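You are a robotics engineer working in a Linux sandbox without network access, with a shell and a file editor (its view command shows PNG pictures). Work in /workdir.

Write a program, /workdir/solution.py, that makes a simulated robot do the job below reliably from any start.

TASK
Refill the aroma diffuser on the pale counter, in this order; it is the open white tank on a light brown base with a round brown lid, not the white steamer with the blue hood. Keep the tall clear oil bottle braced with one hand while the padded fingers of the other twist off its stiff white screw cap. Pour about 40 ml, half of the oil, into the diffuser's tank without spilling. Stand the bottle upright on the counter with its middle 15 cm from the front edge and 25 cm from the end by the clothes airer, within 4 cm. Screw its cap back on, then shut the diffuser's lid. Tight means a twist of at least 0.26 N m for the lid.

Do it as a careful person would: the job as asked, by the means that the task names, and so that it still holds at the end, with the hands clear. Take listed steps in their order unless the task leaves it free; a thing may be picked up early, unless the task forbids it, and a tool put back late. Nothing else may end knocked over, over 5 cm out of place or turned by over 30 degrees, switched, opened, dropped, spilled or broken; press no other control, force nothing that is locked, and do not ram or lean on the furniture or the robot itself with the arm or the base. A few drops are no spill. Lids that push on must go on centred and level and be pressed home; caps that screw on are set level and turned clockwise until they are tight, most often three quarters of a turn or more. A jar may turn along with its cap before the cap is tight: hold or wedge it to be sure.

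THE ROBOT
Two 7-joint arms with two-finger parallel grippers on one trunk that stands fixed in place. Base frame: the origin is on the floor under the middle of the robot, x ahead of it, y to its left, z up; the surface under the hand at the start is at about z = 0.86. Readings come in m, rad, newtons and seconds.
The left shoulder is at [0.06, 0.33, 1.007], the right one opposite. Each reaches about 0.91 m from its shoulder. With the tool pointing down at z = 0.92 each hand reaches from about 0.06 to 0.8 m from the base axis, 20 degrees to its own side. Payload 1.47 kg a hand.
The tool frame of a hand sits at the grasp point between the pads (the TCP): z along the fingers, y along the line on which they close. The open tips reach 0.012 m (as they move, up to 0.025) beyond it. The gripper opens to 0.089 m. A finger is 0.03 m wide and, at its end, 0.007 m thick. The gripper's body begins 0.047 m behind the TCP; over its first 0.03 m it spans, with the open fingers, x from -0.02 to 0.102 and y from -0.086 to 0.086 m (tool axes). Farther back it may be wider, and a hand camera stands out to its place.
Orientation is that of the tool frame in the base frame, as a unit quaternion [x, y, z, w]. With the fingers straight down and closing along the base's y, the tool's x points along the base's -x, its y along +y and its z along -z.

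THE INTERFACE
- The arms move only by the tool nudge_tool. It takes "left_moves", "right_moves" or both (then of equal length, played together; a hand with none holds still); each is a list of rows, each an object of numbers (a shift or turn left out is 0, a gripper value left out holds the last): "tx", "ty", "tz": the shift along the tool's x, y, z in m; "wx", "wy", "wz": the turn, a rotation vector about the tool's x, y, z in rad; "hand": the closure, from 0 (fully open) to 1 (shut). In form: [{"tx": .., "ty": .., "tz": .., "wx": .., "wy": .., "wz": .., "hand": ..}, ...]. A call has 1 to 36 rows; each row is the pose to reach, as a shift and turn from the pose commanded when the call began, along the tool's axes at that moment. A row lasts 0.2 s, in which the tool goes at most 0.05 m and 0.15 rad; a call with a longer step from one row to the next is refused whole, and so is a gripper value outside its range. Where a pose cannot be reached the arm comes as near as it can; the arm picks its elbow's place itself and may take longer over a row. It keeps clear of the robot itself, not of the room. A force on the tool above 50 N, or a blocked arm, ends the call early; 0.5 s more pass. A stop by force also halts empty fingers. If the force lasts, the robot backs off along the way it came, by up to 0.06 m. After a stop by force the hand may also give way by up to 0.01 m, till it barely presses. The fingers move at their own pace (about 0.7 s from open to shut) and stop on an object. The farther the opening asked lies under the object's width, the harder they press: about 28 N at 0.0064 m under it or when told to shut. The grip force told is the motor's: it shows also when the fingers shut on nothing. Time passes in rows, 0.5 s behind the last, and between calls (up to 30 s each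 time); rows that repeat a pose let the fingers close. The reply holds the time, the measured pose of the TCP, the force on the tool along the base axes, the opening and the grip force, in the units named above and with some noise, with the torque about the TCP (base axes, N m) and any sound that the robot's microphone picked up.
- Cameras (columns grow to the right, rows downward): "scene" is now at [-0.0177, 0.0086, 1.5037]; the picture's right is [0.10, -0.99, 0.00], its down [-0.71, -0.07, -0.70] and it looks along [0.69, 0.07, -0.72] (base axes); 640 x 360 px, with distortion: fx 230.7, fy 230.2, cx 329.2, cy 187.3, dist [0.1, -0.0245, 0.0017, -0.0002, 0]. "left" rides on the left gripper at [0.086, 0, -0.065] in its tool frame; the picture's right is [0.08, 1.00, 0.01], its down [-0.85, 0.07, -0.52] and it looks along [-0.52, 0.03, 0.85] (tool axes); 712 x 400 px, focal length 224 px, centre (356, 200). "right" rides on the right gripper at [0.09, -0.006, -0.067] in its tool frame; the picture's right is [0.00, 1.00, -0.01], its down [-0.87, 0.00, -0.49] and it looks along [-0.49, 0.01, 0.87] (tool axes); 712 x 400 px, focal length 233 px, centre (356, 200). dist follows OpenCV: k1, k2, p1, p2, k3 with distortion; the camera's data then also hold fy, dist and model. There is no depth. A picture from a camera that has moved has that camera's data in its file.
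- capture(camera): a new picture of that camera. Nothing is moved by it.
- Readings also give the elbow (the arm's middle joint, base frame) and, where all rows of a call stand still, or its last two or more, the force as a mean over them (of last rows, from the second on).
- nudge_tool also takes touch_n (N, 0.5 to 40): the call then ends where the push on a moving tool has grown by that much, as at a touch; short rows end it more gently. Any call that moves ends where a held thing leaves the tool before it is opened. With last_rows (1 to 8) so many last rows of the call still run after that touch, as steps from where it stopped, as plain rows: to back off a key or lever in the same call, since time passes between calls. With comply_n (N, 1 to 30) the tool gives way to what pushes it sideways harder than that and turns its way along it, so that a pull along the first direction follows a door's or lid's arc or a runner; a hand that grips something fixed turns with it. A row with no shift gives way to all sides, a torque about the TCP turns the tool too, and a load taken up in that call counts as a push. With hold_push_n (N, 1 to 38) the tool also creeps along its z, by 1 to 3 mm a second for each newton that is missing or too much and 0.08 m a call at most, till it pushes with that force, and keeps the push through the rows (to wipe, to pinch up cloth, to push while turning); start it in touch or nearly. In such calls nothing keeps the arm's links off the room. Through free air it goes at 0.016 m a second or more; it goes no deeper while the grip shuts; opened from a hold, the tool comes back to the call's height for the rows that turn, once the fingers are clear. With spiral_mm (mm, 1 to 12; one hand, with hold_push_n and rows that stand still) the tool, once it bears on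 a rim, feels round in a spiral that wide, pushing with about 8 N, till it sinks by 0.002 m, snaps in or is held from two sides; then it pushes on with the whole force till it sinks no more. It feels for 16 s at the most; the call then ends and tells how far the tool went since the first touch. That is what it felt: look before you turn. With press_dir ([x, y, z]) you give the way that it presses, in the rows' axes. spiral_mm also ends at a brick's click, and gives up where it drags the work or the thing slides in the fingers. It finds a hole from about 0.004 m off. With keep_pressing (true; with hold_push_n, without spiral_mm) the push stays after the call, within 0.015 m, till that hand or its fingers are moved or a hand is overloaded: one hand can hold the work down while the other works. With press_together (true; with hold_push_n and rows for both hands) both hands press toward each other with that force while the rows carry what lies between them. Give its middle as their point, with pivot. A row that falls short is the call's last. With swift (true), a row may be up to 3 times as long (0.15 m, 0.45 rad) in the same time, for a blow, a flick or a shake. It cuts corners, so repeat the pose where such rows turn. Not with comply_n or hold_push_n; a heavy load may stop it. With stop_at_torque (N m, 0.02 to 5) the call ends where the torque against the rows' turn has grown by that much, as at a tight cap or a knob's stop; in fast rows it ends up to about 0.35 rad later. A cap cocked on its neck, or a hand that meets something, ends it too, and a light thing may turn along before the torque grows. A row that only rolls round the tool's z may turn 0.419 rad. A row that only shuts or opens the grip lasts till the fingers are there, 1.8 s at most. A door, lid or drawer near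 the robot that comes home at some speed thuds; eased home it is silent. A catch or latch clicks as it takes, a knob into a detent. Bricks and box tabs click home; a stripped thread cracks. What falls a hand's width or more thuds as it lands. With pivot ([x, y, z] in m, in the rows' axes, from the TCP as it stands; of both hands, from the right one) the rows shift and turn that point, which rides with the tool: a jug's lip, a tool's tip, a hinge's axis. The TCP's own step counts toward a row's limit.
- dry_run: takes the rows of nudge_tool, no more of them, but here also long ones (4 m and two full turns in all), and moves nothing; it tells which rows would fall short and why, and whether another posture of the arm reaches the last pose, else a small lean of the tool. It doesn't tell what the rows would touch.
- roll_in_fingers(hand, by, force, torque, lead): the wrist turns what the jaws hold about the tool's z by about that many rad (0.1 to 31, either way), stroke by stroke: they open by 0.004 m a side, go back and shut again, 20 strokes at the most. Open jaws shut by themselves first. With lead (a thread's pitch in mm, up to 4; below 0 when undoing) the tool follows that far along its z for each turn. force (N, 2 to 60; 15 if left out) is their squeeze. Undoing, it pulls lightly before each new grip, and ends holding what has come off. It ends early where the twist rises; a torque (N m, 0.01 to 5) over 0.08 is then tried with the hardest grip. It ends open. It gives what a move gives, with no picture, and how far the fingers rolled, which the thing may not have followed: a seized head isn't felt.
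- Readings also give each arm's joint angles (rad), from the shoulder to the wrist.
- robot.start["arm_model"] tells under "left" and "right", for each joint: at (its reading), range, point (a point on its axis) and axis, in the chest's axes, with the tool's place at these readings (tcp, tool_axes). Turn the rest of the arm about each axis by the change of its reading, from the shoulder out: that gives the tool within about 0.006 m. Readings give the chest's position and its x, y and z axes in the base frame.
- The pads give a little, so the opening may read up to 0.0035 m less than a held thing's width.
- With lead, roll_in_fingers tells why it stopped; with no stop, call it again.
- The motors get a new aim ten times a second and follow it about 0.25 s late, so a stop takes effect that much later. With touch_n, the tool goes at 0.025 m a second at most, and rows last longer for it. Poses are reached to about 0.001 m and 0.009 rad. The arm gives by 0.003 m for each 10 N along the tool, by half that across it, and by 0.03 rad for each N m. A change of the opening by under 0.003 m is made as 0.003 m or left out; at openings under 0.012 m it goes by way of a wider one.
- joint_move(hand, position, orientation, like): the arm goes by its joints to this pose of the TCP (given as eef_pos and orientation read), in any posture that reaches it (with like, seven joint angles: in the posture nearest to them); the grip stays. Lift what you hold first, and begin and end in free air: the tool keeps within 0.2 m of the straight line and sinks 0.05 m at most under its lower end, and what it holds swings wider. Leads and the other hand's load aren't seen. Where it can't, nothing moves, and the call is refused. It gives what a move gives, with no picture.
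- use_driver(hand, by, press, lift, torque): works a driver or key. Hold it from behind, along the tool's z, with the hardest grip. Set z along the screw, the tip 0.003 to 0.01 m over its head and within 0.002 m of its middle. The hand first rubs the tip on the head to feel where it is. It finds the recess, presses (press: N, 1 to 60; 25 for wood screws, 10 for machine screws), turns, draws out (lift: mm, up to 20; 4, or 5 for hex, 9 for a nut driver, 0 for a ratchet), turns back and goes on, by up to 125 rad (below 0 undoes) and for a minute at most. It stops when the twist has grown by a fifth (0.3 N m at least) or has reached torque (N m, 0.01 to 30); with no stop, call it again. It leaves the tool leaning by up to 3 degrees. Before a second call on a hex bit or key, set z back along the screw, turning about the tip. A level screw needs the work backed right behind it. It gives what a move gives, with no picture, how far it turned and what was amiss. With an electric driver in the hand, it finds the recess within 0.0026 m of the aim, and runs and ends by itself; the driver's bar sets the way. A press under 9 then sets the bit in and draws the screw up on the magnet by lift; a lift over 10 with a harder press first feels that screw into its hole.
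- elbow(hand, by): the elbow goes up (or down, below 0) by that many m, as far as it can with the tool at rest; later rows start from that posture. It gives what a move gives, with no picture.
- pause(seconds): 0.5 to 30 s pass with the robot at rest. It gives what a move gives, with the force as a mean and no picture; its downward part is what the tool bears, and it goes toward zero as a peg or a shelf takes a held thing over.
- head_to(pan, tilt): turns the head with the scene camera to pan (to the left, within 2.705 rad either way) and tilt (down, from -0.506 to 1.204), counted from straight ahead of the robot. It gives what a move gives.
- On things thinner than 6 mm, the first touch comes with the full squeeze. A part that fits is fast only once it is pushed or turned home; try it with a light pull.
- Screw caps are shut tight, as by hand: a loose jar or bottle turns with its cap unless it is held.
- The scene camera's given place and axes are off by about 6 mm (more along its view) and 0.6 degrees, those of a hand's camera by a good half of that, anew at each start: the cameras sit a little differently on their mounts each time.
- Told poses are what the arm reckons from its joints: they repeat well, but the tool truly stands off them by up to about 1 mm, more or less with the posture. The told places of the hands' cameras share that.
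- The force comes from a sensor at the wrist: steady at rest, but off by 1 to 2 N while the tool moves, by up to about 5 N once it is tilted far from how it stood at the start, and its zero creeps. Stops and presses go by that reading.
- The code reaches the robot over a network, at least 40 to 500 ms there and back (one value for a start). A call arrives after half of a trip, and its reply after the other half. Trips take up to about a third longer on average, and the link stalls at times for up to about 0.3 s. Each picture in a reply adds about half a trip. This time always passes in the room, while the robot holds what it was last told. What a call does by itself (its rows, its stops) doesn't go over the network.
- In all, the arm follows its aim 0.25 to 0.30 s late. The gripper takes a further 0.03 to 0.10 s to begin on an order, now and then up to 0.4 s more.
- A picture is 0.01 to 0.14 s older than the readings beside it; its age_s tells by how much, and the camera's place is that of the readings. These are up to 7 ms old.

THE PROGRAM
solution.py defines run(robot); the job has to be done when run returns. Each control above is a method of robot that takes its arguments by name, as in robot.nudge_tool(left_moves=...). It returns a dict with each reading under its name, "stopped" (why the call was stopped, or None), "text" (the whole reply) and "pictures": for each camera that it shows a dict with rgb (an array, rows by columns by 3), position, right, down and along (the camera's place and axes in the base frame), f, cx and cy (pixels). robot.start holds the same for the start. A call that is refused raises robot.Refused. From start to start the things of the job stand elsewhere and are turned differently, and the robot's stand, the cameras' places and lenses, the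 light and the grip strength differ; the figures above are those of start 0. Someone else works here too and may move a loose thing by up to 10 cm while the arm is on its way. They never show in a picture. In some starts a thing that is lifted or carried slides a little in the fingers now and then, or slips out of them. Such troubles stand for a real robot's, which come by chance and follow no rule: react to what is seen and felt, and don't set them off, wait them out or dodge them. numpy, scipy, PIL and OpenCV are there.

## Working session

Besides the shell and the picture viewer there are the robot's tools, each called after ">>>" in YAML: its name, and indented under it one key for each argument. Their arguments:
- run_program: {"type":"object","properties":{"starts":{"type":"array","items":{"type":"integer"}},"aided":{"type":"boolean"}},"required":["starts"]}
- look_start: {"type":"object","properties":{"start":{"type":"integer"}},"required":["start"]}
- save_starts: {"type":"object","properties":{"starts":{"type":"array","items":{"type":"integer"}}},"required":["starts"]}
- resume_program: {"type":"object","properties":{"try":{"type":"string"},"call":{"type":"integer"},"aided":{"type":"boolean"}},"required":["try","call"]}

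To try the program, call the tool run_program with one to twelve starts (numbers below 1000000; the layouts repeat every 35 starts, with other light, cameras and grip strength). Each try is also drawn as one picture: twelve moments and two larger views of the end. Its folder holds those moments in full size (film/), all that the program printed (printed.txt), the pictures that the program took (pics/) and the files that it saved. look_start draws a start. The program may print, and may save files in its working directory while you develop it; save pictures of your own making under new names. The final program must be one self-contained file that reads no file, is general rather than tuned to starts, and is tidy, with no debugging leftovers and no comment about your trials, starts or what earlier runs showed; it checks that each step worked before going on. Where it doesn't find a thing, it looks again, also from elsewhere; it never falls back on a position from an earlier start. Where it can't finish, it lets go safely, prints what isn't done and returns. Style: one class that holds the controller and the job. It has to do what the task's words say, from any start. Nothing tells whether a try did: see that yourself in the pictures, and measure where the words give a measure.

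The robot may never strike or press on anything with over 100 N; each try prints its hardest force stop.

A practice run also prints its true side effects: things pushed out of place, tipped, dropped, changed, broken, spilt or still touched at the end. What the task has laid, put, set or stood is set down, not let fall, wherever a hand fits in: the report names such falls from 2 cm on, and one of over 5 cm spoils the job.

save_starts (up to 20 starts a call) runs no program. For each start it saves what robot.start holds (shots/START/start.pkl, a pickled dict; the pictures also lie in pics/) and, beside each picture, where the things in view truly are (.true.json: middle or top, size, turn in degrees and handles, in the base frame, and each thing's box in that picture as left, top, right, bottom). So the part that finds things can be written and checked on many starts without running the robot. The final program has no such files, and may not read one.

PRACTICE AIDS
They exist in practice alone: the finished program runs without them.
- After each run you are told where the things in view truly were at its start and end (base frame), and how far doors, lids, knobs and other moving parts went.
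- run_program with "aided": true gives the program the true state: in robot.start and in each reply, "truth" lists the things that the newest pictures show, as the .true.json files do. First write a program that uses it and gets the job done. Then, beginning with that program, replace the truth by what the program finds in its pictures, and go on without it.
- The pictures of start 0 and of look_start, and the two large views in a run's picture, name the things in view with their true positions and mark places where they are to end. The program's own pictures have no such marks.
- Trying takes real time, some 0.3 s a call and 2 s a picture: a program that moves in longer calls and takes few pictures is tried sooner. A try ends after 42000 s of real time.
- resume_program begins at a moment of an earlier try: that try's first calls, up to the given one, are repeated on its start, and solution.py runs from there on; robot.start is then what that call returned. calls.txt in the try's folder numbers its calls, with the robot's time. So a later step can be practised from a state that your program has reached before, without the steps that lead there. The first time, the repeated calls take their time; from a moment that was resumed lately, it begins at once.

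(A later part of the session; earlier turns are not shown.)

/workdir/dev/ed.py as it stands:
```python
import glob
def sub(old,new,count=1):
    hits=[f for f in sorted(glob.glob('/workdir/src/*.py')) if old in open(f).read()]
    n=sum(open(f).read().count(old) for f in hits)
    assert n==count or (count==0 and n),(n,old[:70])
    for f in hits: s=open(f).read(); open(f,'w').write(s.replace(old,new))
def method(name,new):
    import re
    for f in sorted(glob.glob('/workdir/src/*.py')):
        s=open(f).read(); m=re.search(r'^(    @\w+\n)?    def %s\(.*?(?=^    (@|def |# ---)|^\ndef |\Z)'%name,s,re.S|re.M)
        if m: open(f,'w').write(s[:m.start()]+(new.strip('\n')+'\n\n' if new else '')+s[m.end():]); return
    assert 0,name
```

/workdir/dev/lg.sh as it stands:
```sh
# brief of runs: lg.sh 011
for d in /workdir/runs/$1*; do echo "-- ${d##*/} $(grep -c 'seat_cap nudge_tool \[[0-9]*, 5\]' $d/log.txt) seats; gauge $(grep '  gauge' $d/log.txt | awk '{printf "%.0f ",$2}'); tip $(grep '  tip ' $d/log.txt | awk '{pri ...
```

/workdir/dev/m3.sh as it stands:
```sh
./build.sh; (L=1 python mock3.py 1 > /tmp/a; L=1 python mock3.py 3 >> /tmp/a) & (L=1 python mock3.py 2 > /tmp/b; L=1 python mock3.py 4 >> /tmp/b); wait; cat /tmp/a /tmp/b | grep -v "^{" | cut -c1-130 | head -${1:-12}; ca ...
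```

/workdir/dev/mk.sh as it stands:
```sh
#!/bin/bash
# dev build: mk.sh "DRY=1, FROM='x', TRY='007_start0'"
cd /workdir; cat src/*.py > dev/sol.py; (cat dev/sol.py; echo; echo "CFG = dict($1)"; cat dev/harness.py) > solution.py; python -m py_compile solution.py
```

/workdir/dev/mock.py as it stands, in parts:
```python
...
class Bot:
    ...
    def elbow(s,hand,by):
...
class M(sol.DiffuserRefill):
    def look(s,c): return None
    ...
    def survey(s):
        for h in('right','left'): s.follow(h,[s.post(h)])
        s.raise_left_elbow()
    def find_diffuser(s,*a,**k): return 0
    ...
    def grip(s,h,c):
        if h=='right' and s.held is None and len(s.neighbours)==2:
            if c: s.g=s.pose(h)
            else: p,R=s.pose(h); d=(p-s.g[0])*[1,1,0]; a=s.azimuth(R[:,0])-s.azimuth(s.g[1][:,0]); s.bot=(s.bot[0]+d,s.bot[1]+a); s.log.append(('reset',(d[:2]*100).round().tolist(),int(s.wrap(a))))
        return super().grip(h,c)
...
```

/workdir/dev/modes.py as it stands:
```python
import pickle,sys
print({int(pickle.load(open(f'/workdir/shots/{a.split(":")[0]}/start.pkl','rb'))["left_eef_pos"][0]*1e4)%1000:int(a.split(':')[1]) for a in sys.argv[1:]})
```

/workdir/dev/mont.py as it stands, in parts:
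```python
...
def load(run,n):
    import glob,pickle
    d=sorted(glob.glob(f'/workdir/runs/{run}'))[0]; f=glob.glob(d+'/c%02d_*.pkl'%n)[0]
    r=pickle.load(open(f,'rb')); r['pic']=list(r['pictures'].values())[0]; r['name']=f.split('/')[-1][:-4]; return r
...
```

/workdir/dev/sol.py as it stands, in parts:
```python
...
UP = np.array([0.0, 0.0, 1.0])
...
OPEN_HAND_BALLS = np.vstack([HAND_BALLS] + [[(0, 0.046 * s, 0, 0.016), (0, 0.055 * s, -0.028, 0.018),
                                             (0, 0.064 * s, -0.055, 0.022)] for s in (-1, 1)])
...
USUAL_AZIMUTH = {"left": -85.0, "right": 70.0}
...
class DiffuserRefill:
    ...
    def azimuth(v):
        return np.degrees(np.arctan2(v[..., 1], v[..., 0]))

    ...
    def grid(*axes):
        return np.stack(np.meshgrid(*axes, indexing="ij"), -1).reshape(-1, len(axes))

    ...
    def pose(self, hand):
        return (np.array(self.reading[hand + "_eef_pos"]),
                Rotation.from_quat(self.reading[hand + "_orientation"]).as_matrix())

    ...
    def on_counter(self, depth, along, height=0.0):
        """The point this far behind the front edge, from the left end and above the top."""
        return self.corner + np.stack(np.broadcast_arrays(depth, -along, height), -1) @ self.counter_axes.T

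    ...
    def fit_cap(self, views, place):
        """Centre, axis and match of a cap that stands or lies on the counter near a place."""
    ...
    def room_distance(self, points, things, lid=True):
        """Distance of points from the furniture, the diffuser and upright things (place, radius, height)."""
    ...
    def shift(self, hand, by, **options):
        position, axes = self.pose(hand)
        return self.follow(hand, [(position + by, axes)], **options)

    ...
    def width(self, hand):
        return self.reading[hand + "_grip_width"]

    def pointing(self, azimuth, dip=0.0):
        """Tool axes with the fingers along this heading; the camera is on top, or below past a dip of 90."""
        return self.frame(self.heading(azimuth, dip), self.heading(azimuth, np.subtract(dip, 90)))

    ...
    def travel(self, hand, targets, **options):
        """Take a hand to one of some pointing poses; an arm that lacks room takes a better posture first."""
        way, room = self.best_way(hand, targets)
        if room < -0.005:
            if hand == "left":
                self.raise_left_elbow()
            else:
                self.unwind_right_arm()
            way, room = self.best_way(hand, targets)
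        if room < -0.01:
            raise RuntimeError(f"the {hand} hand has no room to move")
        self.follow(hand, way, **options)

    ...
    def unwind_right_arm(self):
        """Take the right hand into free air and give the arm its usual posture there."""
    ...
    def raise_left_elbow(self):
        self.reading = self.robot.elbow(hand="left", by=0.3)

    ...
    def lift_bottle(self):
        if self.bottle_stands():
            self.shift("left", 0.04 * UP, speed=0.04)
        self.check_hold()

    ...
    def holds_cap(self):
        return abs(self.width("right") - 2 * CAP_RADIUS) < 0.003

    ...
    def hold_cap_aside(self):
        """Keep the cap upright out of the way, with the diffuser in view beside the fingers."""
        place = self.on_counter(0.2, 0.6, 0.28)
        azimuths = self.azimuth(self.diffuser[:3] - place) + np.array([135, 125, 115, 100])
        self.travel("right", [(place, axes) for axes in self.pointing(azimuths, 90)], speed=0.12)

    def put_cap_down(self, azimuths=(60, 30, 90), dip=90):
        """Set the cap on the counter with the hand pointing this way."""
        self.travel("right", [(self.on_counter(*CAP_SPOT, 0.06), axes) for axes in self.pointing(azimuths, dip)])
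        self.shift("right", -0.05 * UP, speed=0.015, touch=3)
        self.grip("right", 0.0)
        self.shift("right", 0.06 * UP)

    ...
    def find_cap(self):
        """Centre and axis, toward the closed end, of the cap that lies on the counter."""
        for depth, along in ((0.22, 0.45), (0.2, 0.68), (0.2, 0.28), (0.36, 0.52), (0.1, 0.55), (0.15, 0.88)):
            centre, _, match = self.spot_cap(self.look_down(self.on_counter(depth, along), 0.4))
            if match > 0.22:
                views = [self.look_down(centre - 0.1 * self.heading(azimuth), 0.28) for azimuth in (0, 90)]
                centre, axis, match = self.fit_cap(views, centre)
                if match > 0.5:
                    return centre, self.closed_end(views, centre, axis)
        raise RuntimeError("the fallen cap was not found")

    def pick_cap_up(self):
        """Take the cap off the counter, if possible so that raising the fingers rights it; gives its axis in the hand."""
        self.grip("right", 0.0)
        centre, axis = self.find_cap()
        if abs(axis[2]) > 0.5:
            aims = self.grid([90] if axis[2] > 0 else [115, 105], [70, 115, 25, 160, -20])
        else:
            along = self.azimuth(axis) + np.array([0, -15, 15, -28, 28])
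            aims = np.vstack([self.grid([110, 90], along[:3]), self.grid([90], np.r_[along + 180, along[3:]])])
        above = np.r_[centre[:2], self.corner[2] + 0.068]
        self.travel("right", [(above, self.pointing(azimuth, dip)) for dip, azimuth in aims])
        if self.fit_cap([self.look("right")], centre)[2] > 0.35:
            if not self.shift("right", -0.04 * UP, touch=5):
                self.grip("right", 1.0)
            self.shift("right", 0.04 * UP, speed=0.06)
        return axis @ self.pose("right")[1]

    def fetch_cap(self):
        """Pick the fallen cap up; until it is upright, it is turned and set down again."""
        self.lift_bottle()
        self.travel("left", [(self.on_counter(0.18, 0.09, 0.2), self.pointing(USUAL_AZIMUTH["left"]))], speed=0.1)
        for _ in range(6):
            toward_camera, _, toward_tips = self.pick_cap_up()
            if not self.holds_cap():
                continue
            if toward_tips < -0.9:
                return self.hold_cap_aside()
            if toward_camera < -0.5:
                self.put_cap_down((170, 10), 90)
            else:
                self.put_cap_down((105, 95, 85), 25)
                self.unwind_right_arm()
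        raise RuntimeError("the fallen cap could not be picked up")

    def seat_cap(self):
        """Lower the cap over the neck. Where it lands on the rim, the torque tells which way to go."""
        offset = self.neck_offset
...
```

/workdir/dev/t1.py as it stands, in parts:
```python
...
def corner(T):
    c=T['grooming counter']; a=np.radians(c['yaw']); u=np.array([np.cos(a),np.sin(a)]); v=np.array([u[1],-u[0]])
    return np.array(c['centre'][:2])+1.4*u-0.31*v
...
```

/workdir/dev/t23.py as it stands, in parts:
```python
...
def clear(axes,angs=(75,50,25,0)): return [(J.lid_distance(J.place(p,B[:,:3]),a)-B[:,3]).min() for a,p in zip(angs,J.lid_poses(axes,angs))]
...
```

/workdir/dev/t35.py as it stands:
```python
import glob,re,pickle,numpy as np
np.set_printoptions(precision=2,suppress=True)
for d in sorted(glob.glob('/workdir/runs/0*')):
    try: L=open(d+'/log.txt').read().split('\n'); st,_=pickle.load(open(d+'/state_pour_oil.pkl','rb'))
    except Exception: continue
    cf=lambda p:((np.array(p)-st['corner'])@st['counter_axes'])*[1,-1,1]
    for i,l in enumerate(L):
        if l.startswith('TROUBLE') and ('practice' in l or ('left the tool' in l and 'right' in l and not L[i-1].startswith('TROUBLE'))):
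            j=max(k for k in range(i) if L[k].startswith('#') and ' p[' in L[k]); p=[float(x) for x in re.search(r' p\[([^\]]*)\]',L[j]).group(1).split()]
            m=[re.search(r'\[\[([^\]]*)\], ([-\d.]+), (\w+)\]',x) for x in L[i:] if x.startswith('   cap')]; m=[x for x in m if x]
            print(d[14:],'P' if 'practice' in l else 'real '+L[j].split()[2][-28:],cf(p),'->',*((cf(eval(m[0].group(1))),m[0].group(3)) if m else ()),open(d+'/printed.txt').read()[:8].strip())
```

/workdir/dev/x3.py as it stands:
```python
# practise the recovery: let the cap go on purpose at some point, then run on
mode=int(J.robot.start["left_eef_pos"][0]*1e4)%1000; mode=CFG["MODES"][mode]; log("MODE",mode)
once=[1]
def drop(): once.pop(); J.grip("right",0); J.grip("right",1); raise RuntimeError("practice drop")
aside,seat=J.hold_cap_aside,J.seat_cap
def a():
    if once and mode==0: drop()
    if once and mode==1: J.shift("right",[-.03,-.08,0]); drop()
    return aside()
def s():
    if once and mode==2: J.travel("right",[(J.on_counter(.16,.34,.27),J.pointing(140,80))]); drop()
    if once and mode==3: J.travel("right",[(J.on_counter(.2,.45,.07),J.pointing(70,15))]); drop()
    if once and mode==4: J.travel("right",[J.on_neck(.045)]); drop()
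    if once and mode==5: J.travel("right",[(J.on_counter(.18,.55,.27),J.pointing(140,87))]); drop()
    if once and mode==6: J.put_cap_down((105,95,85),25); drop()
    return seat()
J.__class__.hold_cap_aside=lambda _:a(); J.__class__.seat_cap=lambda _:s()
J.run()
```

```bash
cd /workdir/dev; python - <<'E'
from ed import *
method('raise_left_elbow','''
    def raise_elbow(self, hand):
        self.reading = self.robot.elbow(hand=hand, by=0.3)
''')
sub('''            if hand == "left":
                self.raise_left_elbow()
''','''            if hand == "left":
                self.raise_elbow(hand)
''',2)
sub('self.raise_left_elbow()','self.raise_elbow("left")',0)
sub('''        self.shift("right", -0.05 * UP, speed=0.015, touch=3)
''','''        self.raise_elbow("right")
        self.shift("right", -0.05 * UP, speed=0.015, touch=3)
''')
sub('for azimuth in (0, 90)]','for azimuth in (-40, 50)]')
method('pick_cap_up','''
    def cap_grips(self, centre, axis):
        """Tool axes that have room at the fallen cap; first come those from which raising the fingers rights it."""
        if abs(axis[2]) > 0.5:
            aims = self.grid([90] if axis[2] > 0 else [115, 105, 90], [70, 100, 40, 130, 10, 160, -20])
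        else:
            along = self.azimuth(axis) + np.array([0, -15, 15])
            aims = np.vstack([self.grid([110, 90], along), self.grid([90], np.r_[along + 180, along + 90, along - 90])])
        axes = self.pointing(aims[:, 1], aims[:, 0])
        balls = centre + 0.01 * UP + OPEN_HAND_BALLS[:, :3] @ axes.swapaxes(1, 2)
        room = np.min(self.room_distance(balls, self.neighbours) - OPEN_HAND_BALLS[:, 3], 1)
        return axes[room > min(room.max() - 0.002, 0.003)]

    def pick_cap_up(self):
        """Take the cap off the counter; gives its axis in the hand."""
        self.grip("right", 0.0)
        centre, axis = self.find_cap()
        above = np.r_[centre[:2], self.corner[2] + 0.068]
        self.travel("right", [(above, axes) for axes in self.cap_grips(centre, axis)])
        if self.fit_cap([self.look("right")], centre)[2] > 0.35:
            if not self.shift("right", -0.04 * UP, touch=5):
                self.grip("right", 1.0)
            self.shift("right", 0.04 * UP, speed=0.06)
        return axis @ self.pose("right")[1]
''')
method('fetch_cap','''
    def fetch_cap(self):
        """Pick the fallen cap up; until it is upright, it is turned and set down again in the clear."""
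        self.lift_bottle()
        self.travel("left", [(self.on_counter(0.18, 0.09, 0.2), self.pointing(USUAL_AZIMUTH["left"]))], speed=0.1)
        for _ in range(6):
            toward_camera, _, toward_tips = self.pick_cap_up()
            if not self.holds_cap():
                if 0.02 < self.width("right") < 0.05:
                    self.put_cap_down()
            elif toward_tips < -0.9:
                return self.hold_cap_aside()
            elif toward_camera < -0.5:
                self.put_cap_down((170, 10), 90)
            else:
                self.put_cap_down((105, 95, 85), 25)
                self.unwind_right_arm()
        raise RuntimeError("the fallen cap could not be picked up")
''')
E
sed -i "s/s.raise_left_elbow()/s.raise_elbow('left')/" mock.py; bash m3.sh 6;  ./mk.sh "DRY=1,STOP='shut_lid',EXP='x3.py',MODES=$(python modes.py 26:6 4:2 9:5 19:0 28:4 31:1)"
```

```text
13 [ 0.27 -0.57  0.02] [ 0.77  0.64 -0.  ] pick_cap_up 0 6 323 1 ['JM']
{'n': 32, 'err': 1}
{'n': 32}
{'n': 32}
{'n': 32}
```

>>> run_program:
  starts: [26,4,9,19,28,31]
  aided: true

```text
start 26: the program ran to its end; ended at 267 s after 120 calls; force stops 0; side effects: scent oil is still touched; picture: runs/025_start26/film.png
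truly, at the start (base frame, m): diffuser oil bottle middle [0.463, -0.192, 0.976], turned 106.0 degrees; aroma diffuser middle [0.762, -0.086, 0.927], turned -177.0 degrees; grooming counter middle [0.469, -1.129, 0.852], turned 87.0 degrees; aroma diffuser hood middle [0.766, -0.17, 1.04], turned to 95.0 degrees (shut 0.0, open 95.0); lid middle [0.463, -0.192, 1.072], turned -169.0 degrees; face steamer hood middle [0.575, -0.354, 1.04], turned to -0.0 degrees (shut 0.0, open 95.0); nail polish bottle middle [0.305, -0.462, 0.906], turned -170.0 degrees; face steamer switch middle [0.506, -0.358, 0.896], slid to 0.0 (shut 0.0, open 0.014); face steamer middle [0.575, -0.354, 0.927], turned -93.0 degrees
truly, at the end (base frame, m): diffuser oil bottle middle [0.378, 0.029, 0.976], turned 91.0 degrees; aroma diffuser middle [0.762, -0.086, 0.927], turned -177.0 degrees; grooming counter middle [0.469, -1.129, 0.852], turned 87.0 degrees; aroma diffuser hood middle [0.766, -0.17, 1.04], turned to 95.0 degrees (shut 0.0, open 95.0); lid middle [0.378, 0.028, 1.071], turned -56.0 degrees; comb middle [0.506, 0.155, 0.872], turned 28.0 degrees; hand cream pump bottle middle [0.732, 0.133, 0.941], turned -133.0 degrees; white hand cream pump bottle pump middle [0.727, 0.137, 1.037], slid to -0.0 (shut 0.0, open 0.014); face steamer switch middle [0.506, -0.358, 0.896], slid to 0.0 (shut 0.0, open 0.014); face steamer hood middle [0.575, -0.354, 1.04], turned to -0.0 degrees (shut 0.0, open 95.0); face steamer middle [0.575, -0.354, 0.927], turned -93.0 degrees
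truly, parts that move: aroma diffuser hood turns from 0 (shut) to 95 (open) degrees: 95 at the start, 95 to 95 on the way, 95 at the end; face steamer hood turns from 0 (shut) to 95 (open) degrees: -0 at the start, -0 to -0 on the way, -0 at the end; face steamer switch slides from 0 (shut) to 14 (open) mm: 0 at the start, 0 to 0 on the way, 0 at the end; nail lamp timer button slides from 0 (shut) to 3 (open) mm: -0 at the start, -0 to -0 on the way, -0 at the end; white hand cream pump bottle pump slides from 0 (shut) to 14 (open) mm: -0 at the start, -0 to -0 on the way, -0 at the end; aroma diffuser switch slides from 0 (shut) to 14 (open) mm: 0 at the start, 0 to 0 on the way, 0 at the end
FAILED SystemError('stop')
calls 120 t 267.0

start 4: the program ran to its end; ended at 232 s after 121 calls; force stops 0; side effects: none; picture: runs/025_start4/film.png
truly, at the start (base frame, m): diffuser oil bottle middle [0.461, -0.026, 0.968], turned 128.0 degrees; aroma diffuser middle [0.61, 0.123, 0.919], turned 161.0 degrees; grooming counter middle [0.569, -0.971, 0.844], turned 94.0 degrees; aroma diffuser hood middle [0.583, 0.044, 1.032], turned to 95.0 degrees (shut 0.0, open 95.0); lid middle [0.461, -0.026, 1.063], turned 128.0 degrees; face steamer hood middle [0.571, -0.188, 1.032], turned to -0.0 degrees (shut 0.0, open 95.0); face steamer switch middle [0.503, -0.201, 0.888], slid to 0.0 (shut 0.0, open 0.014); face steamer middle [0.571, -0.188, 0.919], turned -86.0 degrees; white hand cream pump bottle pump middle [0.645, 0.311, 1.029], slid to -0.0 (shut 0.0, open 0.014); comb middle [0.443, 0.315, 0.864], turned 127.0 degrees; nail polish bottle middle [0.317, -0.339, 0.898], turned -144.0 degrees; aroma diffuser cord middle [0.694,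 0.053, 0.907]
truly, at the end (base frame, m): 
truly, parts that move: aroma diffuser hood turns from 0 (shut) to 95 (open) degrees: 95 at the start, 95 to 95 on the way, 95 at the end; face steamer hood turns from 0 (shut) to 95 (open) degrees: -0 at the start, -0 to -0 on the way, -0 at the end; face steamer switch slides from 0 (shut) to 14 (open) mm: 0 at the start, 0 to 0 on the way, 0 at the end; white hand cream pump bottle pump slides from 0 (shut) to 14 (open) mm: -0 at the start, -0 to -0 on the way, -0 at the end; nail lamp timer button slides from 0 (shut) to 3 (open) mm: -0 at the start, -0 to -0 on the way, -0 at the end; aroma diffuser switch slides from 0 (shut) to 14 (open) mm: 0 at the start, 0 to 0 on the way, 0 at the end
Not done: screw the cap on, shut the lid, check the bottle's place. Reason: the right hand has no room to move
calls 121 t 232.4

start 9: the program ran to its end; ended at 314 s after 172 calls; force stops 0; side effects: none; picture: runs/025_start9/film.png
truly, at the start (base frame, m): diffuser oil bottle middle [0.476, -0.039, 0.968], turned 108.0 degrees; aroma diffuser middle [0.737, -0.028, 0.925], turned 171.0 degrees; grooming counter middle [0.584, -0.981, 0.844], turned 93.0 degrees; aroma diffuser hood middle [0.717, -0.086, 1.044], turned to 72.2 degrees (shut 0.0, open 95.0); lid middle [0.476, -0.039, 1.064], turned 169.0 degrees; comb middle [0.439, 0.331, 0.863], turned 179.0 degrees; white hand cream pump bottle pump middle [0.68, 0.314, 1.029], slid to -0.0 (shut 0.0, open 0.014); face steamer hood middle [0.598, -0.199, 1.032], turned to -0.0 degrees (shut 0.0, open 95.0); day cream pump bottle middle [0.682, 0.194, 1.465], turned -101.0 degrees
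truly, at the end (base frame, m): diffuser oil bottle middle [0.358, 0.159, 0.968], turned 96.0 degrees; aroma diffuser middle [0.737, -0.028, 0.925], turned 171.0 degrees; grooming counter middle [0.584, -0.981, 0.844], turned 93.0 degrees; aroma diffuser hood middle [0.717, -0.086, 1.044], turned to 72.2 degrees (shut 0.0, open 95.0); face steamer hood middle [0.598, -0.199, 1.032], turned to -0.0 degrees (shut 0.0, open 95.0); comb middle [0.439, 0.331, 0.863], turned 179.0 degrees; face steamer switch middle [0.53, -0.211, 0.888], slid to 0.0 (shut 0.0, open 0.014); nail polish bottle middle [0.324, -0.337, 0.898], turned -126.0 degrees; white hand cream pump bottle pump middle [0.68, 0.314, 1.029], slid to -0.0 (shut 0.0, open 0.014); face steamer middle [0.598, -0.199, 0.919], turned -87.0 degrees; hand cream pump bottle middle [0.686, 0.311, 0.933], turned -116.0 degrees; nail tip holder middle [0.372, -0.443, 0.871], turned -79.0 degrees; nail tip holder middle [0.456, -0.479, 0.871], turned -77.0 degrees; nail lamp middle [0.595, -0.48, 0.906], turned -87.0 degrees; travel lavender oil bottle middle [0.662, 0.333, 1.44], turned -116.0 degrees
truly, parts that move: aroma diffuser hood turns from 0 (shut) to 95 (open) degrees: 72.2 at the start, 72.2 to 72.2 on the way, 72.2 at the end; white hand cream pump bottle pump slides from 0 (shut) to 14 (open) mm: -0 at the start, -0 to -0 on the way, -0 at the end; face steamer hood turns from 0 (shut) to 95 (open) degrees: -0 at the start, -0 to -0 on the way, -0 at the end; face steamer switch slides from 0 (shut) to 14 (open) mm: 0 at the start, 0 to 0 on the way, 0 at the end; nail lamp timer button slides from 0 (shut) to 3 (open) mm: -0 at the start, -0 to -0 on the way, -0 at the end; aroma diffuser switch slides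 from 0 (shut) to 14 (open) mm: 0 at the start, 0 to 0 on the way, 0 at the end; wax warmer dial turns from 0 (shut) to 120 (open) degrees: 0 at the start, 0 to 0 on the way, 0 at the end; nail care unit top drawer slides from 0 (shut) to 418 (open) mm: 0 at the start, 0 to 0 on the way, 0 at the end
Not done: screw the cap on, shut the lid, check the bottle's place. Reason: the fallen cap was not found
calls 172 t 313.7

start 19: the program ran to its end; ended at 400 s after 152 calls; force stops 0; side effects: none; picture: runs/025_start19/film.png
truly, at the start (base frame, m): diffuser oil bottle middle [0.474, -0.098, 0.974], turned -73.0 degrees; aroma diffuser middle [0.65, -0.109, 0.925], turned -119.0 degrees; grooming counter middle [0.393, -1.095, 0.85], turned 83.0 degrees; aroma diffuser hood middle [0.723, -0.15, 1.038], turned to 95.0 degrees (shut 0.0, open 95.0); lid middle [0.474, -0.098, 1.069], turned -73.0 degrees; face steamer hood middle [0.546, -0.328, 1.038], turned to -0.0 degrees (shut 0.0, open 95.0); comb middle [0.508, 0.192, 0.87], turned 150.0 degrees; white hand cream pump bottle pump middle [0.732, 0.154, 1.035], slid to -0.0 (shut 0.0, open 0.014); face steamer switch middle [0.477, -0.328, 0.894], slid to 0.0 (shut 0.0, open 0.014); nail polish bottle middle [0.267, -0.429, 0.904], turned -69.0 degrees; aroma diffuser switch middle [0.586, -0.082, 0.894], slid to 0.0 (shut 0.0, open 0.014); face steamer middle [0.546, -0.328, 0.925], turned -97.0 degrees
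truly, at the end (base frame, m): diffuser oil bottle middle [0.373, 0.08, 0.974], turned -81.0 degrees; aroma diffuser middle [0.65, -0.109, 0.925], turned -119.0 degrees; grooming counter middle [0.393, -1.095, 0.85], turned 83.0 degrees; aroma diffuser hood middle [0.723, -0.15, 1.038], turned to 95.0 degrees (shut 0.0, open 95.0); lid middle [0.373, 0.08, 1.072], turned -124.0 degrees; nail lamp timer button middle [0.447, -0.648, 0.958], slid to -0.0 (shut 0.0, open 0.003); nail lamp plug middle [0.756, -0.635, 1.038], turned -97.0 degrees; nail lamp middle [0.493, -0.604, 0.912], turned -97.0 degrees; nail lamp cord middle [0.687, -0.621, 0.902]; wax warmer plug middle [0.725, -0.894, 1.038], turned -97.0 degrees; wax warmer middle [0.481, -0.864, 0.91], turned -97.0 degrees; wax warmer cord middle [0.667, -0.881, 0.904]; comb middle [0.508, 0.192, 0.87], turned 150.0 degrees; white hand cream pump bottle pump middle [0.732, 0.154, 1.035], slid to -0.0 (shut 0.0, open 0.014); nail tip holder middle [0.357, -0.522, 0.877], turned -55.0 degrees; wax pot middle [0.311, -0.81, 0.895], turned -177.0 degrees
truly, parts that move: aroma diffuser hood turns from 0 (shut) to 95 (open) degrees: 95 at the start, 95 to 95 on the way, 95 at the end; face steamer hood turns from 0 (shut) to 95 (open) degrees: -0 at the start, -0 to -0 on the way, -0 at the end; white hand cream pump bottle pump slides from 0 (shut) to 14 (open) mm: -0 at the start, -0 to -0 on the way, -0 at the end; face steamer switch slides from 0 (shut) to 14 (open) mm: 0 at the start, 0 to 0 on the way, 0 at the end; aroma diffuser switch slides from 0 (shut) to 14 (open) mm: 0 at the start, 0 to 0 on the way, 0 at the end; nail lamp timer button slides from 0 (shut) to 3 (open) mm: -0 at the start, -0 to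 -0 on the way, -0 at the end; wax warmer dial turns from 0 (shut) to 120 (open) degrees: 0 at the start, 0 to 0 on the way, 0 at the end
The right hand could not be taken clear: the right hand did not get where it should
Not done: stand the bottle, screw the cap on, shut the lid, check the bottle's place. Reason: the fallen cap was not found
calls 152 t 399.8

start 28: the program ran to its end; ended at 174 s after 68 calls; force stops 0; side effects: scent oil is still touched; picture: runs/025_start28/film.png
truly, at the start (base frame, m): diffuser oil bottle middle [0.505, -0.065, 0.966], turned 8.0 degrees; aroma diffuser middle [0.696, 0.019, 0.917], turned -159.0 degrees; grooming counter middle [0.604, -1.096, 0.842], turned 94.0 degrees; aroma diffuser hood middle [0.726, -0.059, 1.03], turned to 95.0 degrees (shut 0.0, open 95.0); lid middle [0.505, -0.065, 1.062], turned 55.0 degrees; white hand cream pump bottle pump middle [0.69, 0.195, 1.027], slid to -0.0 (shut 0.0, open 0.014); comb middle [0.51, 0.168, 0.862], turned 133.0 degrees; face steamer hood middle [0.613, -0.314, 1.03], turned to -0.0 degrees (shut 0.0, open 95.0)
truly, at the end (base frame, m): diffuser oil bottle middle [0.374, 0.037, 0.966], turned 5.0 degrees; aroma diffuser middle [0.696, 0.019, 0.917], turned -159.0 degrees; grooming counter middle [0.604, -1.096, 0.842], turned 94.0 degrees; aroma diffuser hood middle [0.726, -0.059, 1.03], turned to 95.0 degrees (shut 0.0, open 95.0); lid middle [0.374, 0.037, 1.061], turned 143.0 degrees; comb middle [0.51, 0.168, 0.862], turned 133.0 degrees; hand cream pump bottle middle [0.694, 0.19, 0.931], turned -134.0 degrees; white hand cream pump bottle pump middle [0.69, 0.195, 1.027], slid to -0.0 (shut 0.0, open 0.014); face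 steamer switch middle [0.545, -0.326, 0.886], slid to 0.0 (shut 0.0, open 0.014); face steamer hood middle [0.613, -0.314, 1.03], turned to -0.0 degrees (shut 0.0, open 95.0); face steamer middle [0.614, -0.314, 0.917], turned -86.0 degrees; aroma diffuser cord middle [0.807, -0.054, 0.897]
truly, parts that move: aroma diffuser hood turns from 0 (shut) to 95 (open) degrees: 95 at the start, 95 to 95 on the way, 95 at the end; white hand cream pump bottle pump slides from 0 (shut) to 14 (open) mm: -0 at the start, -0 to -0 on the way, -0 at the end; face steamer hood turns from 0 (shut) to 95 (open) degrees: -0 at the start, -0 to -0 on the way, -0 at the end; face steamer switch slides from 0 (shut) to 14 (open) mm: 0 at the start, 0 to 0 on the way, 0 at the end; nail lamp timer button slides from 0 (shut) to 3 (open) mm: -0 at the start, -0 to -0 on the way, -0 at the end; aroma diffuser switch slides from 0 (shut) to 14 (open) mm: 0 at the start, 0 to 0 on the way, 0 at the end
FAILED SystemError('stop')
calls 68 t 174.2

start 31: the program ran to its end; ended at 242 s after 93 calls; force stops 0; side effects: scent oil is still touched; picture: runs/025_start31/film.png
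truly, at the start (base frame, m): diffuser oil bottle middle [0.484, -0.081, 0.973], turned 19.0 degrees; aroma diffuser middle [0.649, -0.057, 0.924], turned -122.0 degrees; grooming counter middle [0.487, -1.03, 0.849], turned 87.0 degrees; aroma diffuser hood middle [0.72, -0.101, 1.037], turned to 95.0 degrees (shut 0.0, open 95.0); lid middle [0.484, -0.081, 1.068], turned 19.0 degrees; face steamer hood middle [0.587, -0.254, 1.037], turned to -0.0 degrees (shut 0.0, open 95.0); nail polish bottle middle [0.304, -0.366, 0.903], turned -59.0 degrees
truly, at the end (base frame, m): diffuser oil bottle middle [0.386, 0.125, 0.973], turned 3.0 degrees; aroma diffuser middle [0.649, -0.057, 0.924], turned -122.0 degrees; grooming counter middle [0.487, -1.03, 0.849], turned 87.0 degrees; aroma diffuser hood middle [0.72, -0.101, 1.037], turned to 95.0 degrees (shut 0.0, open 95.0); lid middle [0.387, 0.125, 1.068], turned 159.0 degrees; comb middle [0.464, 0.287, 0.869], turned -164.0 degrees; aroma diffuser switch middle [0.586, -0.028, 0.893], slid to 0.0 (shut 0.0, open 0.014); hand cream pump bottle middle [0.747, 0.227, 0.938], turned -85.0 degrees; face steamer switch middle [0.518, -0.259, 0.893], slid to 0.0 (shut 0.0, open 0.014); face steamer hood middle [0.587, -0.254, 1.037], turned to -0.0 degrees (shut 0.0, open 95.0); face steamer middle [0.588, -0.254, 0.924], turned -93.0 degrees
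truly, parts that move: aroma diffuser hood turns from 0 (shut) to 95 (open) degrees: 95 at the start, 95 to 95 on the way, 95 at the end; face steamer hood turns from 0 (shut) to 95 (open) degrees: -0 at the start, -0 to -0 on the way, -0 at the end; face steamer switch slides from 0 (shut) to 14 (open) mm: 0 at the start, 0 to 0 on the way, 0 at the end; nail lamp timer button slides from 0 (shut) to 3 (open) mm: -0 at the start, -0 to -0 on the way, -0 at the end; aroma diffuser switch slides from 0 (shut) to 14 (open) mm: 0 at the start, 0 to 0 on the way, 0 at the end; white hand cream pump bottle pump slides from 0 (shut) to 14 (open) mm: -0 at the start, -0 to -0 on the way, -0 at the end
FAILED SystemError('stop')
calls 93 t 241.8
```

```bash
cd /workdir/dev; bash lg.sh 025 | grep -v "SystemError" | uniq; grep -h "leant" ../runs/025*/log.txt | cut -c1-200 | head -5; python t35.py | grep "^025"
```

```text
-- 025_start19 0 seats; gauge 0 0 83 83 ; tip 104.9 ; rolls -7.0 -9.3 ; 0 alarms; calls 152 t 399.8
TROUBLE unscrew_cap practice drop
TROUBLE unscrew_cap the cap did not come off
TROUBLE stand_bottle the right hand has no room to move
TROUBLE stand_bottle the fallen cap was not found
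-- 025_start26 1 seats; gauge 82 82 82 82 ; tip 104.9 ; rolls -4.7 4.6 ; 0 alarms; calls 120 t 267.0
TROUBLE screw_cap_on practice drop
-- 025_start28 0 seats; gauge 80 79 80 80 ; tip 104.9 ; rolls -7.0 4.7 ; 0 alarms; calls 68 t 174.2
TROUBLE screw_cap_on practice drop
-- 025_start31 2 seats; gauge 82 82 83 83 ; tip 104.9 ; rolls -7.0 4.6 ; 0 alarms; calls 93 t 241.8
TROUBLE unscrew_cap practice drop
-- 025_start4 0 seats; gauge 81 81 79 80 ; tip 104.9 ; rolls -7.2 ; 0 alarms; calls 121 t 232.4
TROUBLE screw_cap_on practice drop
TROUBLE stand_bottle the right hand has no room to move
TROUBLE screw_cap_on the right hand has no room to move
TROUBLE stand_bottle the right hand has no room to move
TROUBLE screw_cap_on the right hand has no room to move
TROUBLE stand_bottle the right hand has no room to move
TROUBLE screw_cap_on the right hand has no room to move
TROUBLE stand_bottle the right hand has no room to move
TROUBLE screw_cap_on the right hand has no room to move
-- 025_start9 0 seats; gauge 80 80 80 80 ; tip 104.9 ; rolls -4.0 ; 0 alarms; calls 172 t 313.7
TROUBLE screw_cap_on practice drop
TROUBLE stand_bottle the fallen cap was not found
TROUBLE screw_cap_on the fallen cap was not found
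TROUBLE stand_bottle the fallen cap was not found
TROUBLE screw_cap_on the fallen cap was not found
TROUBLE stand_bottle the fallen cap was not found
TROUBLE screw_cap_on the fallen cap was not found
TROUBLE stand_bottle the fallen cap was not found
TROUBLE screw_cap_on the fallen cap was not found
025_start19 P [0.27 0.42 0.26] -> [0.19 0.13 0.33] 17 The righ
025_start26 P [0.16 0.41 0.09] -> [0.16 0.41 0.02] 90 FAILED S
025_start28 P [0.15 0.25 0.25] -> FAILED S
025_start31 P [0.23 0.54 0.26] -> [0.23 0.54 0.02] 0 FAILED S
025_start4 P [0.16 0.34 0.27] -> [0.16 0.34 0.26] 10 Not done
025_start9 P [0.18 0.55 0.27] -> [0.18 0.55 0.26] 3 Not done
```

```bash
cd /workdir/dev; sed -n '/practice drop/,$p' ../runs/025_start19/log.txt | grep -v "shot\|capture\|joints" | cut -c1-250 | head -24; echo; sed -n '/practice drop/,$p' ../runs/025_start4/log.txt | grep "cap \[\|end \[\|pick_cap_up/shift\|pick_cap_up/grip\|pick_cap_up/travel\|TROUB\|joints\|put_cap" | sed 's/screw_cap_on\/stand_bottle\/fetch_cap\///; s/\(\.[0-9][0-9]\)[0-9]\{5,\}/\1/' | cut -c1-130 | head -12;  grep -m6 -B1 "  cap \[" ../runs/025_start9/log.txt | grep -v "^--" | cut -c1-90 | paste - -
```

```text
TROUBLE unscrew_cap practice drop
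== unscrew_cap after call 30 cpu 4
#31 t90.9 unscrew_cap/grip_at_neck/withdraw/grip nudge_tool [2] p[ 0.477 -0.101  1.128] w88.8 F[-0.1  0.  -0.1]  
#32 t96.1 unscrew_cap/grip_at_neck/withdraw/travel nudge_tool [21] p[ 0.348 -0.308  1.176] w88.8 F[-0.1  1.7 -0.4]  
#33 t100.4 unscrew_cap/grip_at_neck/travel nudge_tool [17] p[ 0.475 -0.099  1.126] w88.8 F[-0.1  0.  -0.1]  
#34 t103.1 unscrew_cap/grip_at_neck nudge_tool [9] p[ 0.476 -0.099  1.075] w88.8 F[-0.1  0.2  0.1]  
#35 t105.0 unscrew_cap/grip_at_neck/grip nudge_tool [2] p[ 0.476 -0.099  1.075] w37.2 F[-0.1  0.3  0.2]  
#36 t166.7 unscrew_cap/lift_cap/turn_cap roll_in_fingers ['right', -12, 60, -3, 2.0] p[ 0.472 -0.091  1.08 ] w0.0 F[-0.1  0.4  0. ] the grip shut on nothing ['fingers rolled: -9.268']
TROUBLE unscrew_cap the cap did not come off
== unscrew_cap after call 36 cpu 5
#37 t168.7 unscrew_cap/grip_at_neck/withdraw/grip nudge_tool [2] p[ 0.472 -0.091  1.08 ] w88.8 F[-0.2  0.4 -0.1]  
#38 t171.2 unscrew_cap/grip_at_neck/withdraw/shift nudge_tool [8] p[ 0.472 -0.091  1.13 ] w88.8 F[-0.1  0.3 -0.3]  
#39 t175.2 unscrew_cap/grip_at_neck/withdraw/travel nudge_tool [15] p[ 0.347 -0.309  1.177] w88.8 F[-0.2  1.8 -0.4]  
#40 t179.6 unscrew_cap/grip_at_neck/travel nudge_tool [17] p[ 0.476 -0.095  1.127] w88.8 F[-0.1  0.3 -0.1]  
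#41 t182.3 unscrew_cap/grip_at_neck nudge_tool [9] p[ 0.476 -0.097  1.077] w88.8 F[-0.1  0.3  0. ]  
#42 t184.2 unscrew_cap/grip_at_neck/grip nudge_tool [2] p[ 0.476 -0.097  1.077] w0.0 F[-0.2  0.4  0.1]  
#43 t186.1 unscrew_cap/grip_at_neck/withdraw/grip nudge_tool [2] p[ 0.476 -0.097  1.077] w88.8 F[-0.2  0.4  0.1]  
#44 t188.6 unscrew_cap/grip_at_neck/withdraw/shift nudge_tool [8] p[ 0.475 -0.097  1.126] w88.8 F[-0.1  0.5 -0.2]  
#45 t193.0 unscrew_cap/grip_at_neck/withdraw/travel nudge_tool [17] p[ 0.348 -0.309  1.177] w88.8 F[-0.2  1.8 -0.7]  
#46 t198.0 unscrew_cap/hold_cap_aside/travel nudge_tool [20] p[ 0.382 -0.273  1.147] w88.8 F[-0.2  0.3 -0.1]  
== pour_oil after call 46 cpu 5
#47 t200.8 pour_oil/measure_oil/lift_bottle/shift nudge_tool [9] p[ 0.474 -0.096  0.974] w63.3 F[ 1.3  1.1 -0.6]  
   held [3.8, 0.0, 0.4] [0.944 0.    0.329] match 0.59 err(tool) [-0.8, -0.8, -1.8] age 0
#49 t204.9 pour_oil/measure_oil/travel nudge_tool [13] p[0.361 0.076 1.065] w63.3 F[ 0.5  0.8 -0.8]  

TROUBLE screw_cap_on practice drop
#88 t181.1 pick_cap_up/grip nudge_tool [2] p[ 0.38  -0.228  1.169] w88.8 F[ 0.7  0.  -0.1]  
   cap [0.223 0.165 0.875] [0. 0. 1.] 0.32 [[0.345, 0.07, 1.125], 91.0, 10]
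TROUBLE stand_bottle the right hand has no room to move
TROUBLE screw_cap_on the right hand has no room to move
#95 t190.3 pick_cap_up/grip nudge_tool [2] p[ 0.326 -0.192  1.22 ] w88.8 F[ 0.4 -0.4  0.2]  
   cap [0.222 0.162 0.875] [ 0. -0.  1.] 0.30 [[0.345, 0.07, 1.125], 91.0, 10]
TROUBLE stand_bottle the right hand has no room to move
TROUBLE screw_cap_on the right hand has no room to move
#102 t199.1 pick_cap_up/grip nudge_tool [2] p[ 0.327 -0.192  1.221] w88.8 F[0.3 0.2 0.2]  
   cap [0.224 0.161 0.875] [ 0. -0.  1.] 0.34 [[0.345, 0.07, 1.125], 91.0, 10]
TROUBLE stand_bottle the right hand has no room to move
   shot 30	   cap [ 0.6   -0.132  0.879] [ 0.141  0.99  -0.   ] 0.11169184564778455 [[0.406, -0.138, 
   shot 31	   cap [ 0.636 -0.389  0.879] [-0.068  0.998 -0.   ] 0.16969579755223194 [[0.406, -0.138, 
   shot 32	   cap [0.675 0.298 0.876] [0. 0. 1.] 0.20927091872557382 [[0.406, -0.138, 1.124], -12.0, 
   shot 33	   cap [ 0.831 -0.432  0.879] [-0.415  0.91  -0.   ] 0.15162446654525596 [[0.406, -0.138, 
   shot 34	   cap [ 0.539 -0.604  0.879] [ 0.919  0.393 -0.   ] 0.24850210638854708 [[0.406, -0.138, 
   shot 37	   cap [ 0.522 -0.418  0.879] [ 0.999  0.038 -0.   ] 0.23192488659644953 [[0.406, -0.138, 
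```

View /workdir/runs/025_start9/film.png

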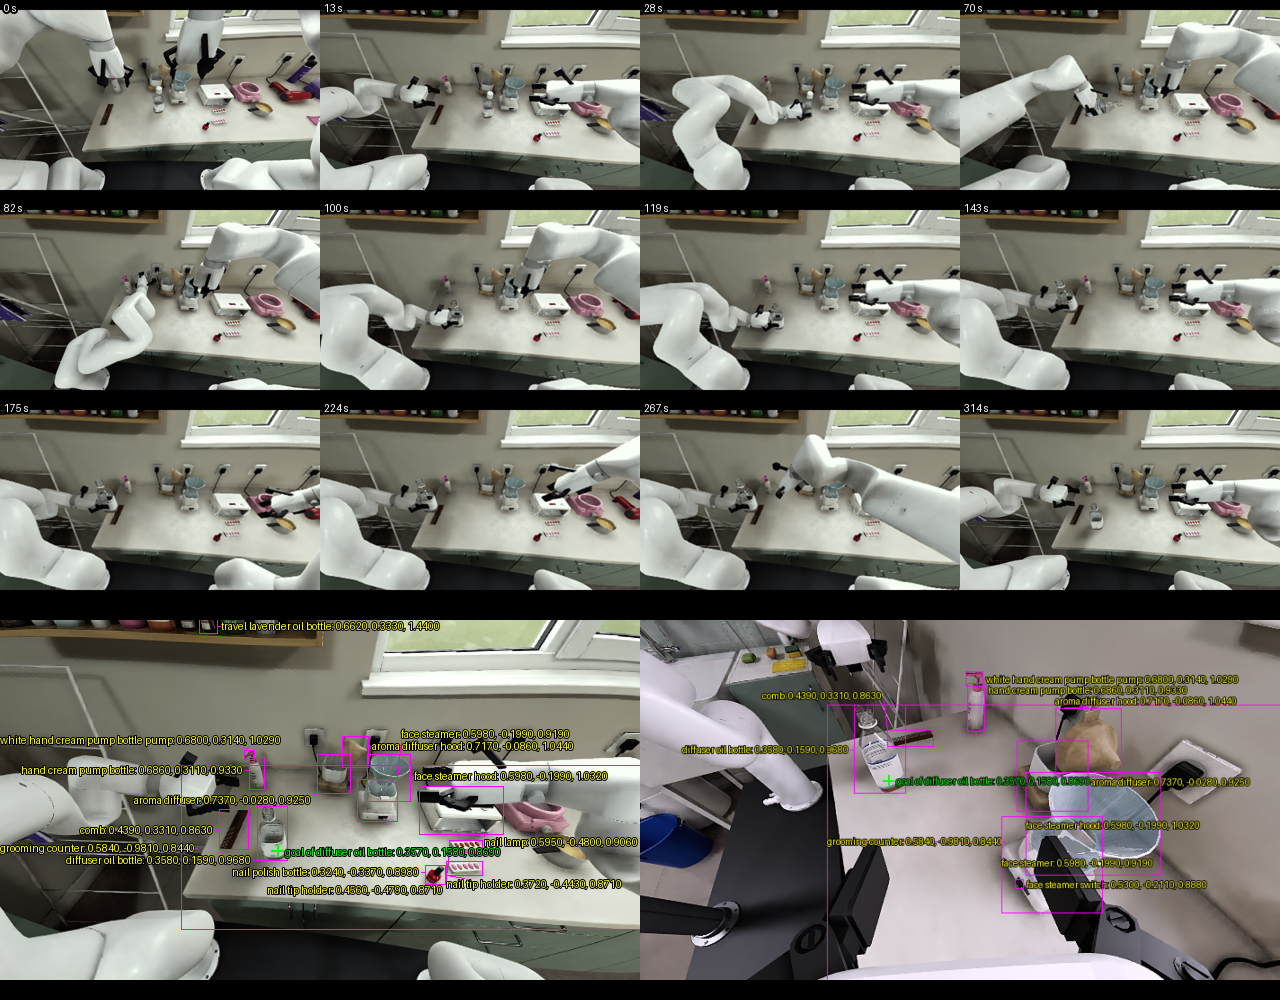

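```bash
cd /workdir/dev; ls ../runs/025_start4/c3[5-9]* ../runs/025_start19/c2[0-4]*; python - <<'E'
import pickle,glob,cv2,numpy as np
ims=[]
for r,n in ((9,31),(9,33),(4,36),(19,19)):
    f=glob.glob(f'/workdir/runs/025_start{r}/c{n}_*.pkl')[0]; print(f); (p,)=pickle.load(open(f,'rb'))['pictures'].values(); ims.append(cv2.resize(np.array(p['rgb'])[:,:,::-1],(712,400)))
cv2.imwrite('/workdir/view/a.png',np.vstack([np.hstack(ims[:2]),np.hstack(ims[2:])]))
E
```

```text
../runs/025_start19/c20_scene_diffuser_seems_moved.pkl
../runs/025_start19/c21_right_diffuser_seems_moved.pkl
../runs/025_start19/c22_left_check_hold.pkl
../runs/025_start19/c23_scene_diffuser_seems_moved.pkl
../runs/025_start19/c24_right_diffuser_seems_moved.pkl
../runs/025_start4/c35_left_check_hold.pkl
../runs/025_start4/c36_right_look_down.pkl
../runs/025_start4/c37_left_check_hold.pkl
../runs/025_start4/c38_right_look_down.pkl
../runs/025_start4/c39_left_check_hold.pkl
/workdir/runs/025_start9/c31_right_look_down.pkl
/workdir/runs/025_start9/c33_right_look_down.pkl
/workdir/runs/025_start4/c36_right_look_down.pkl
/workdir/runs/025_start19/c19_left_check_hold.pkl
```

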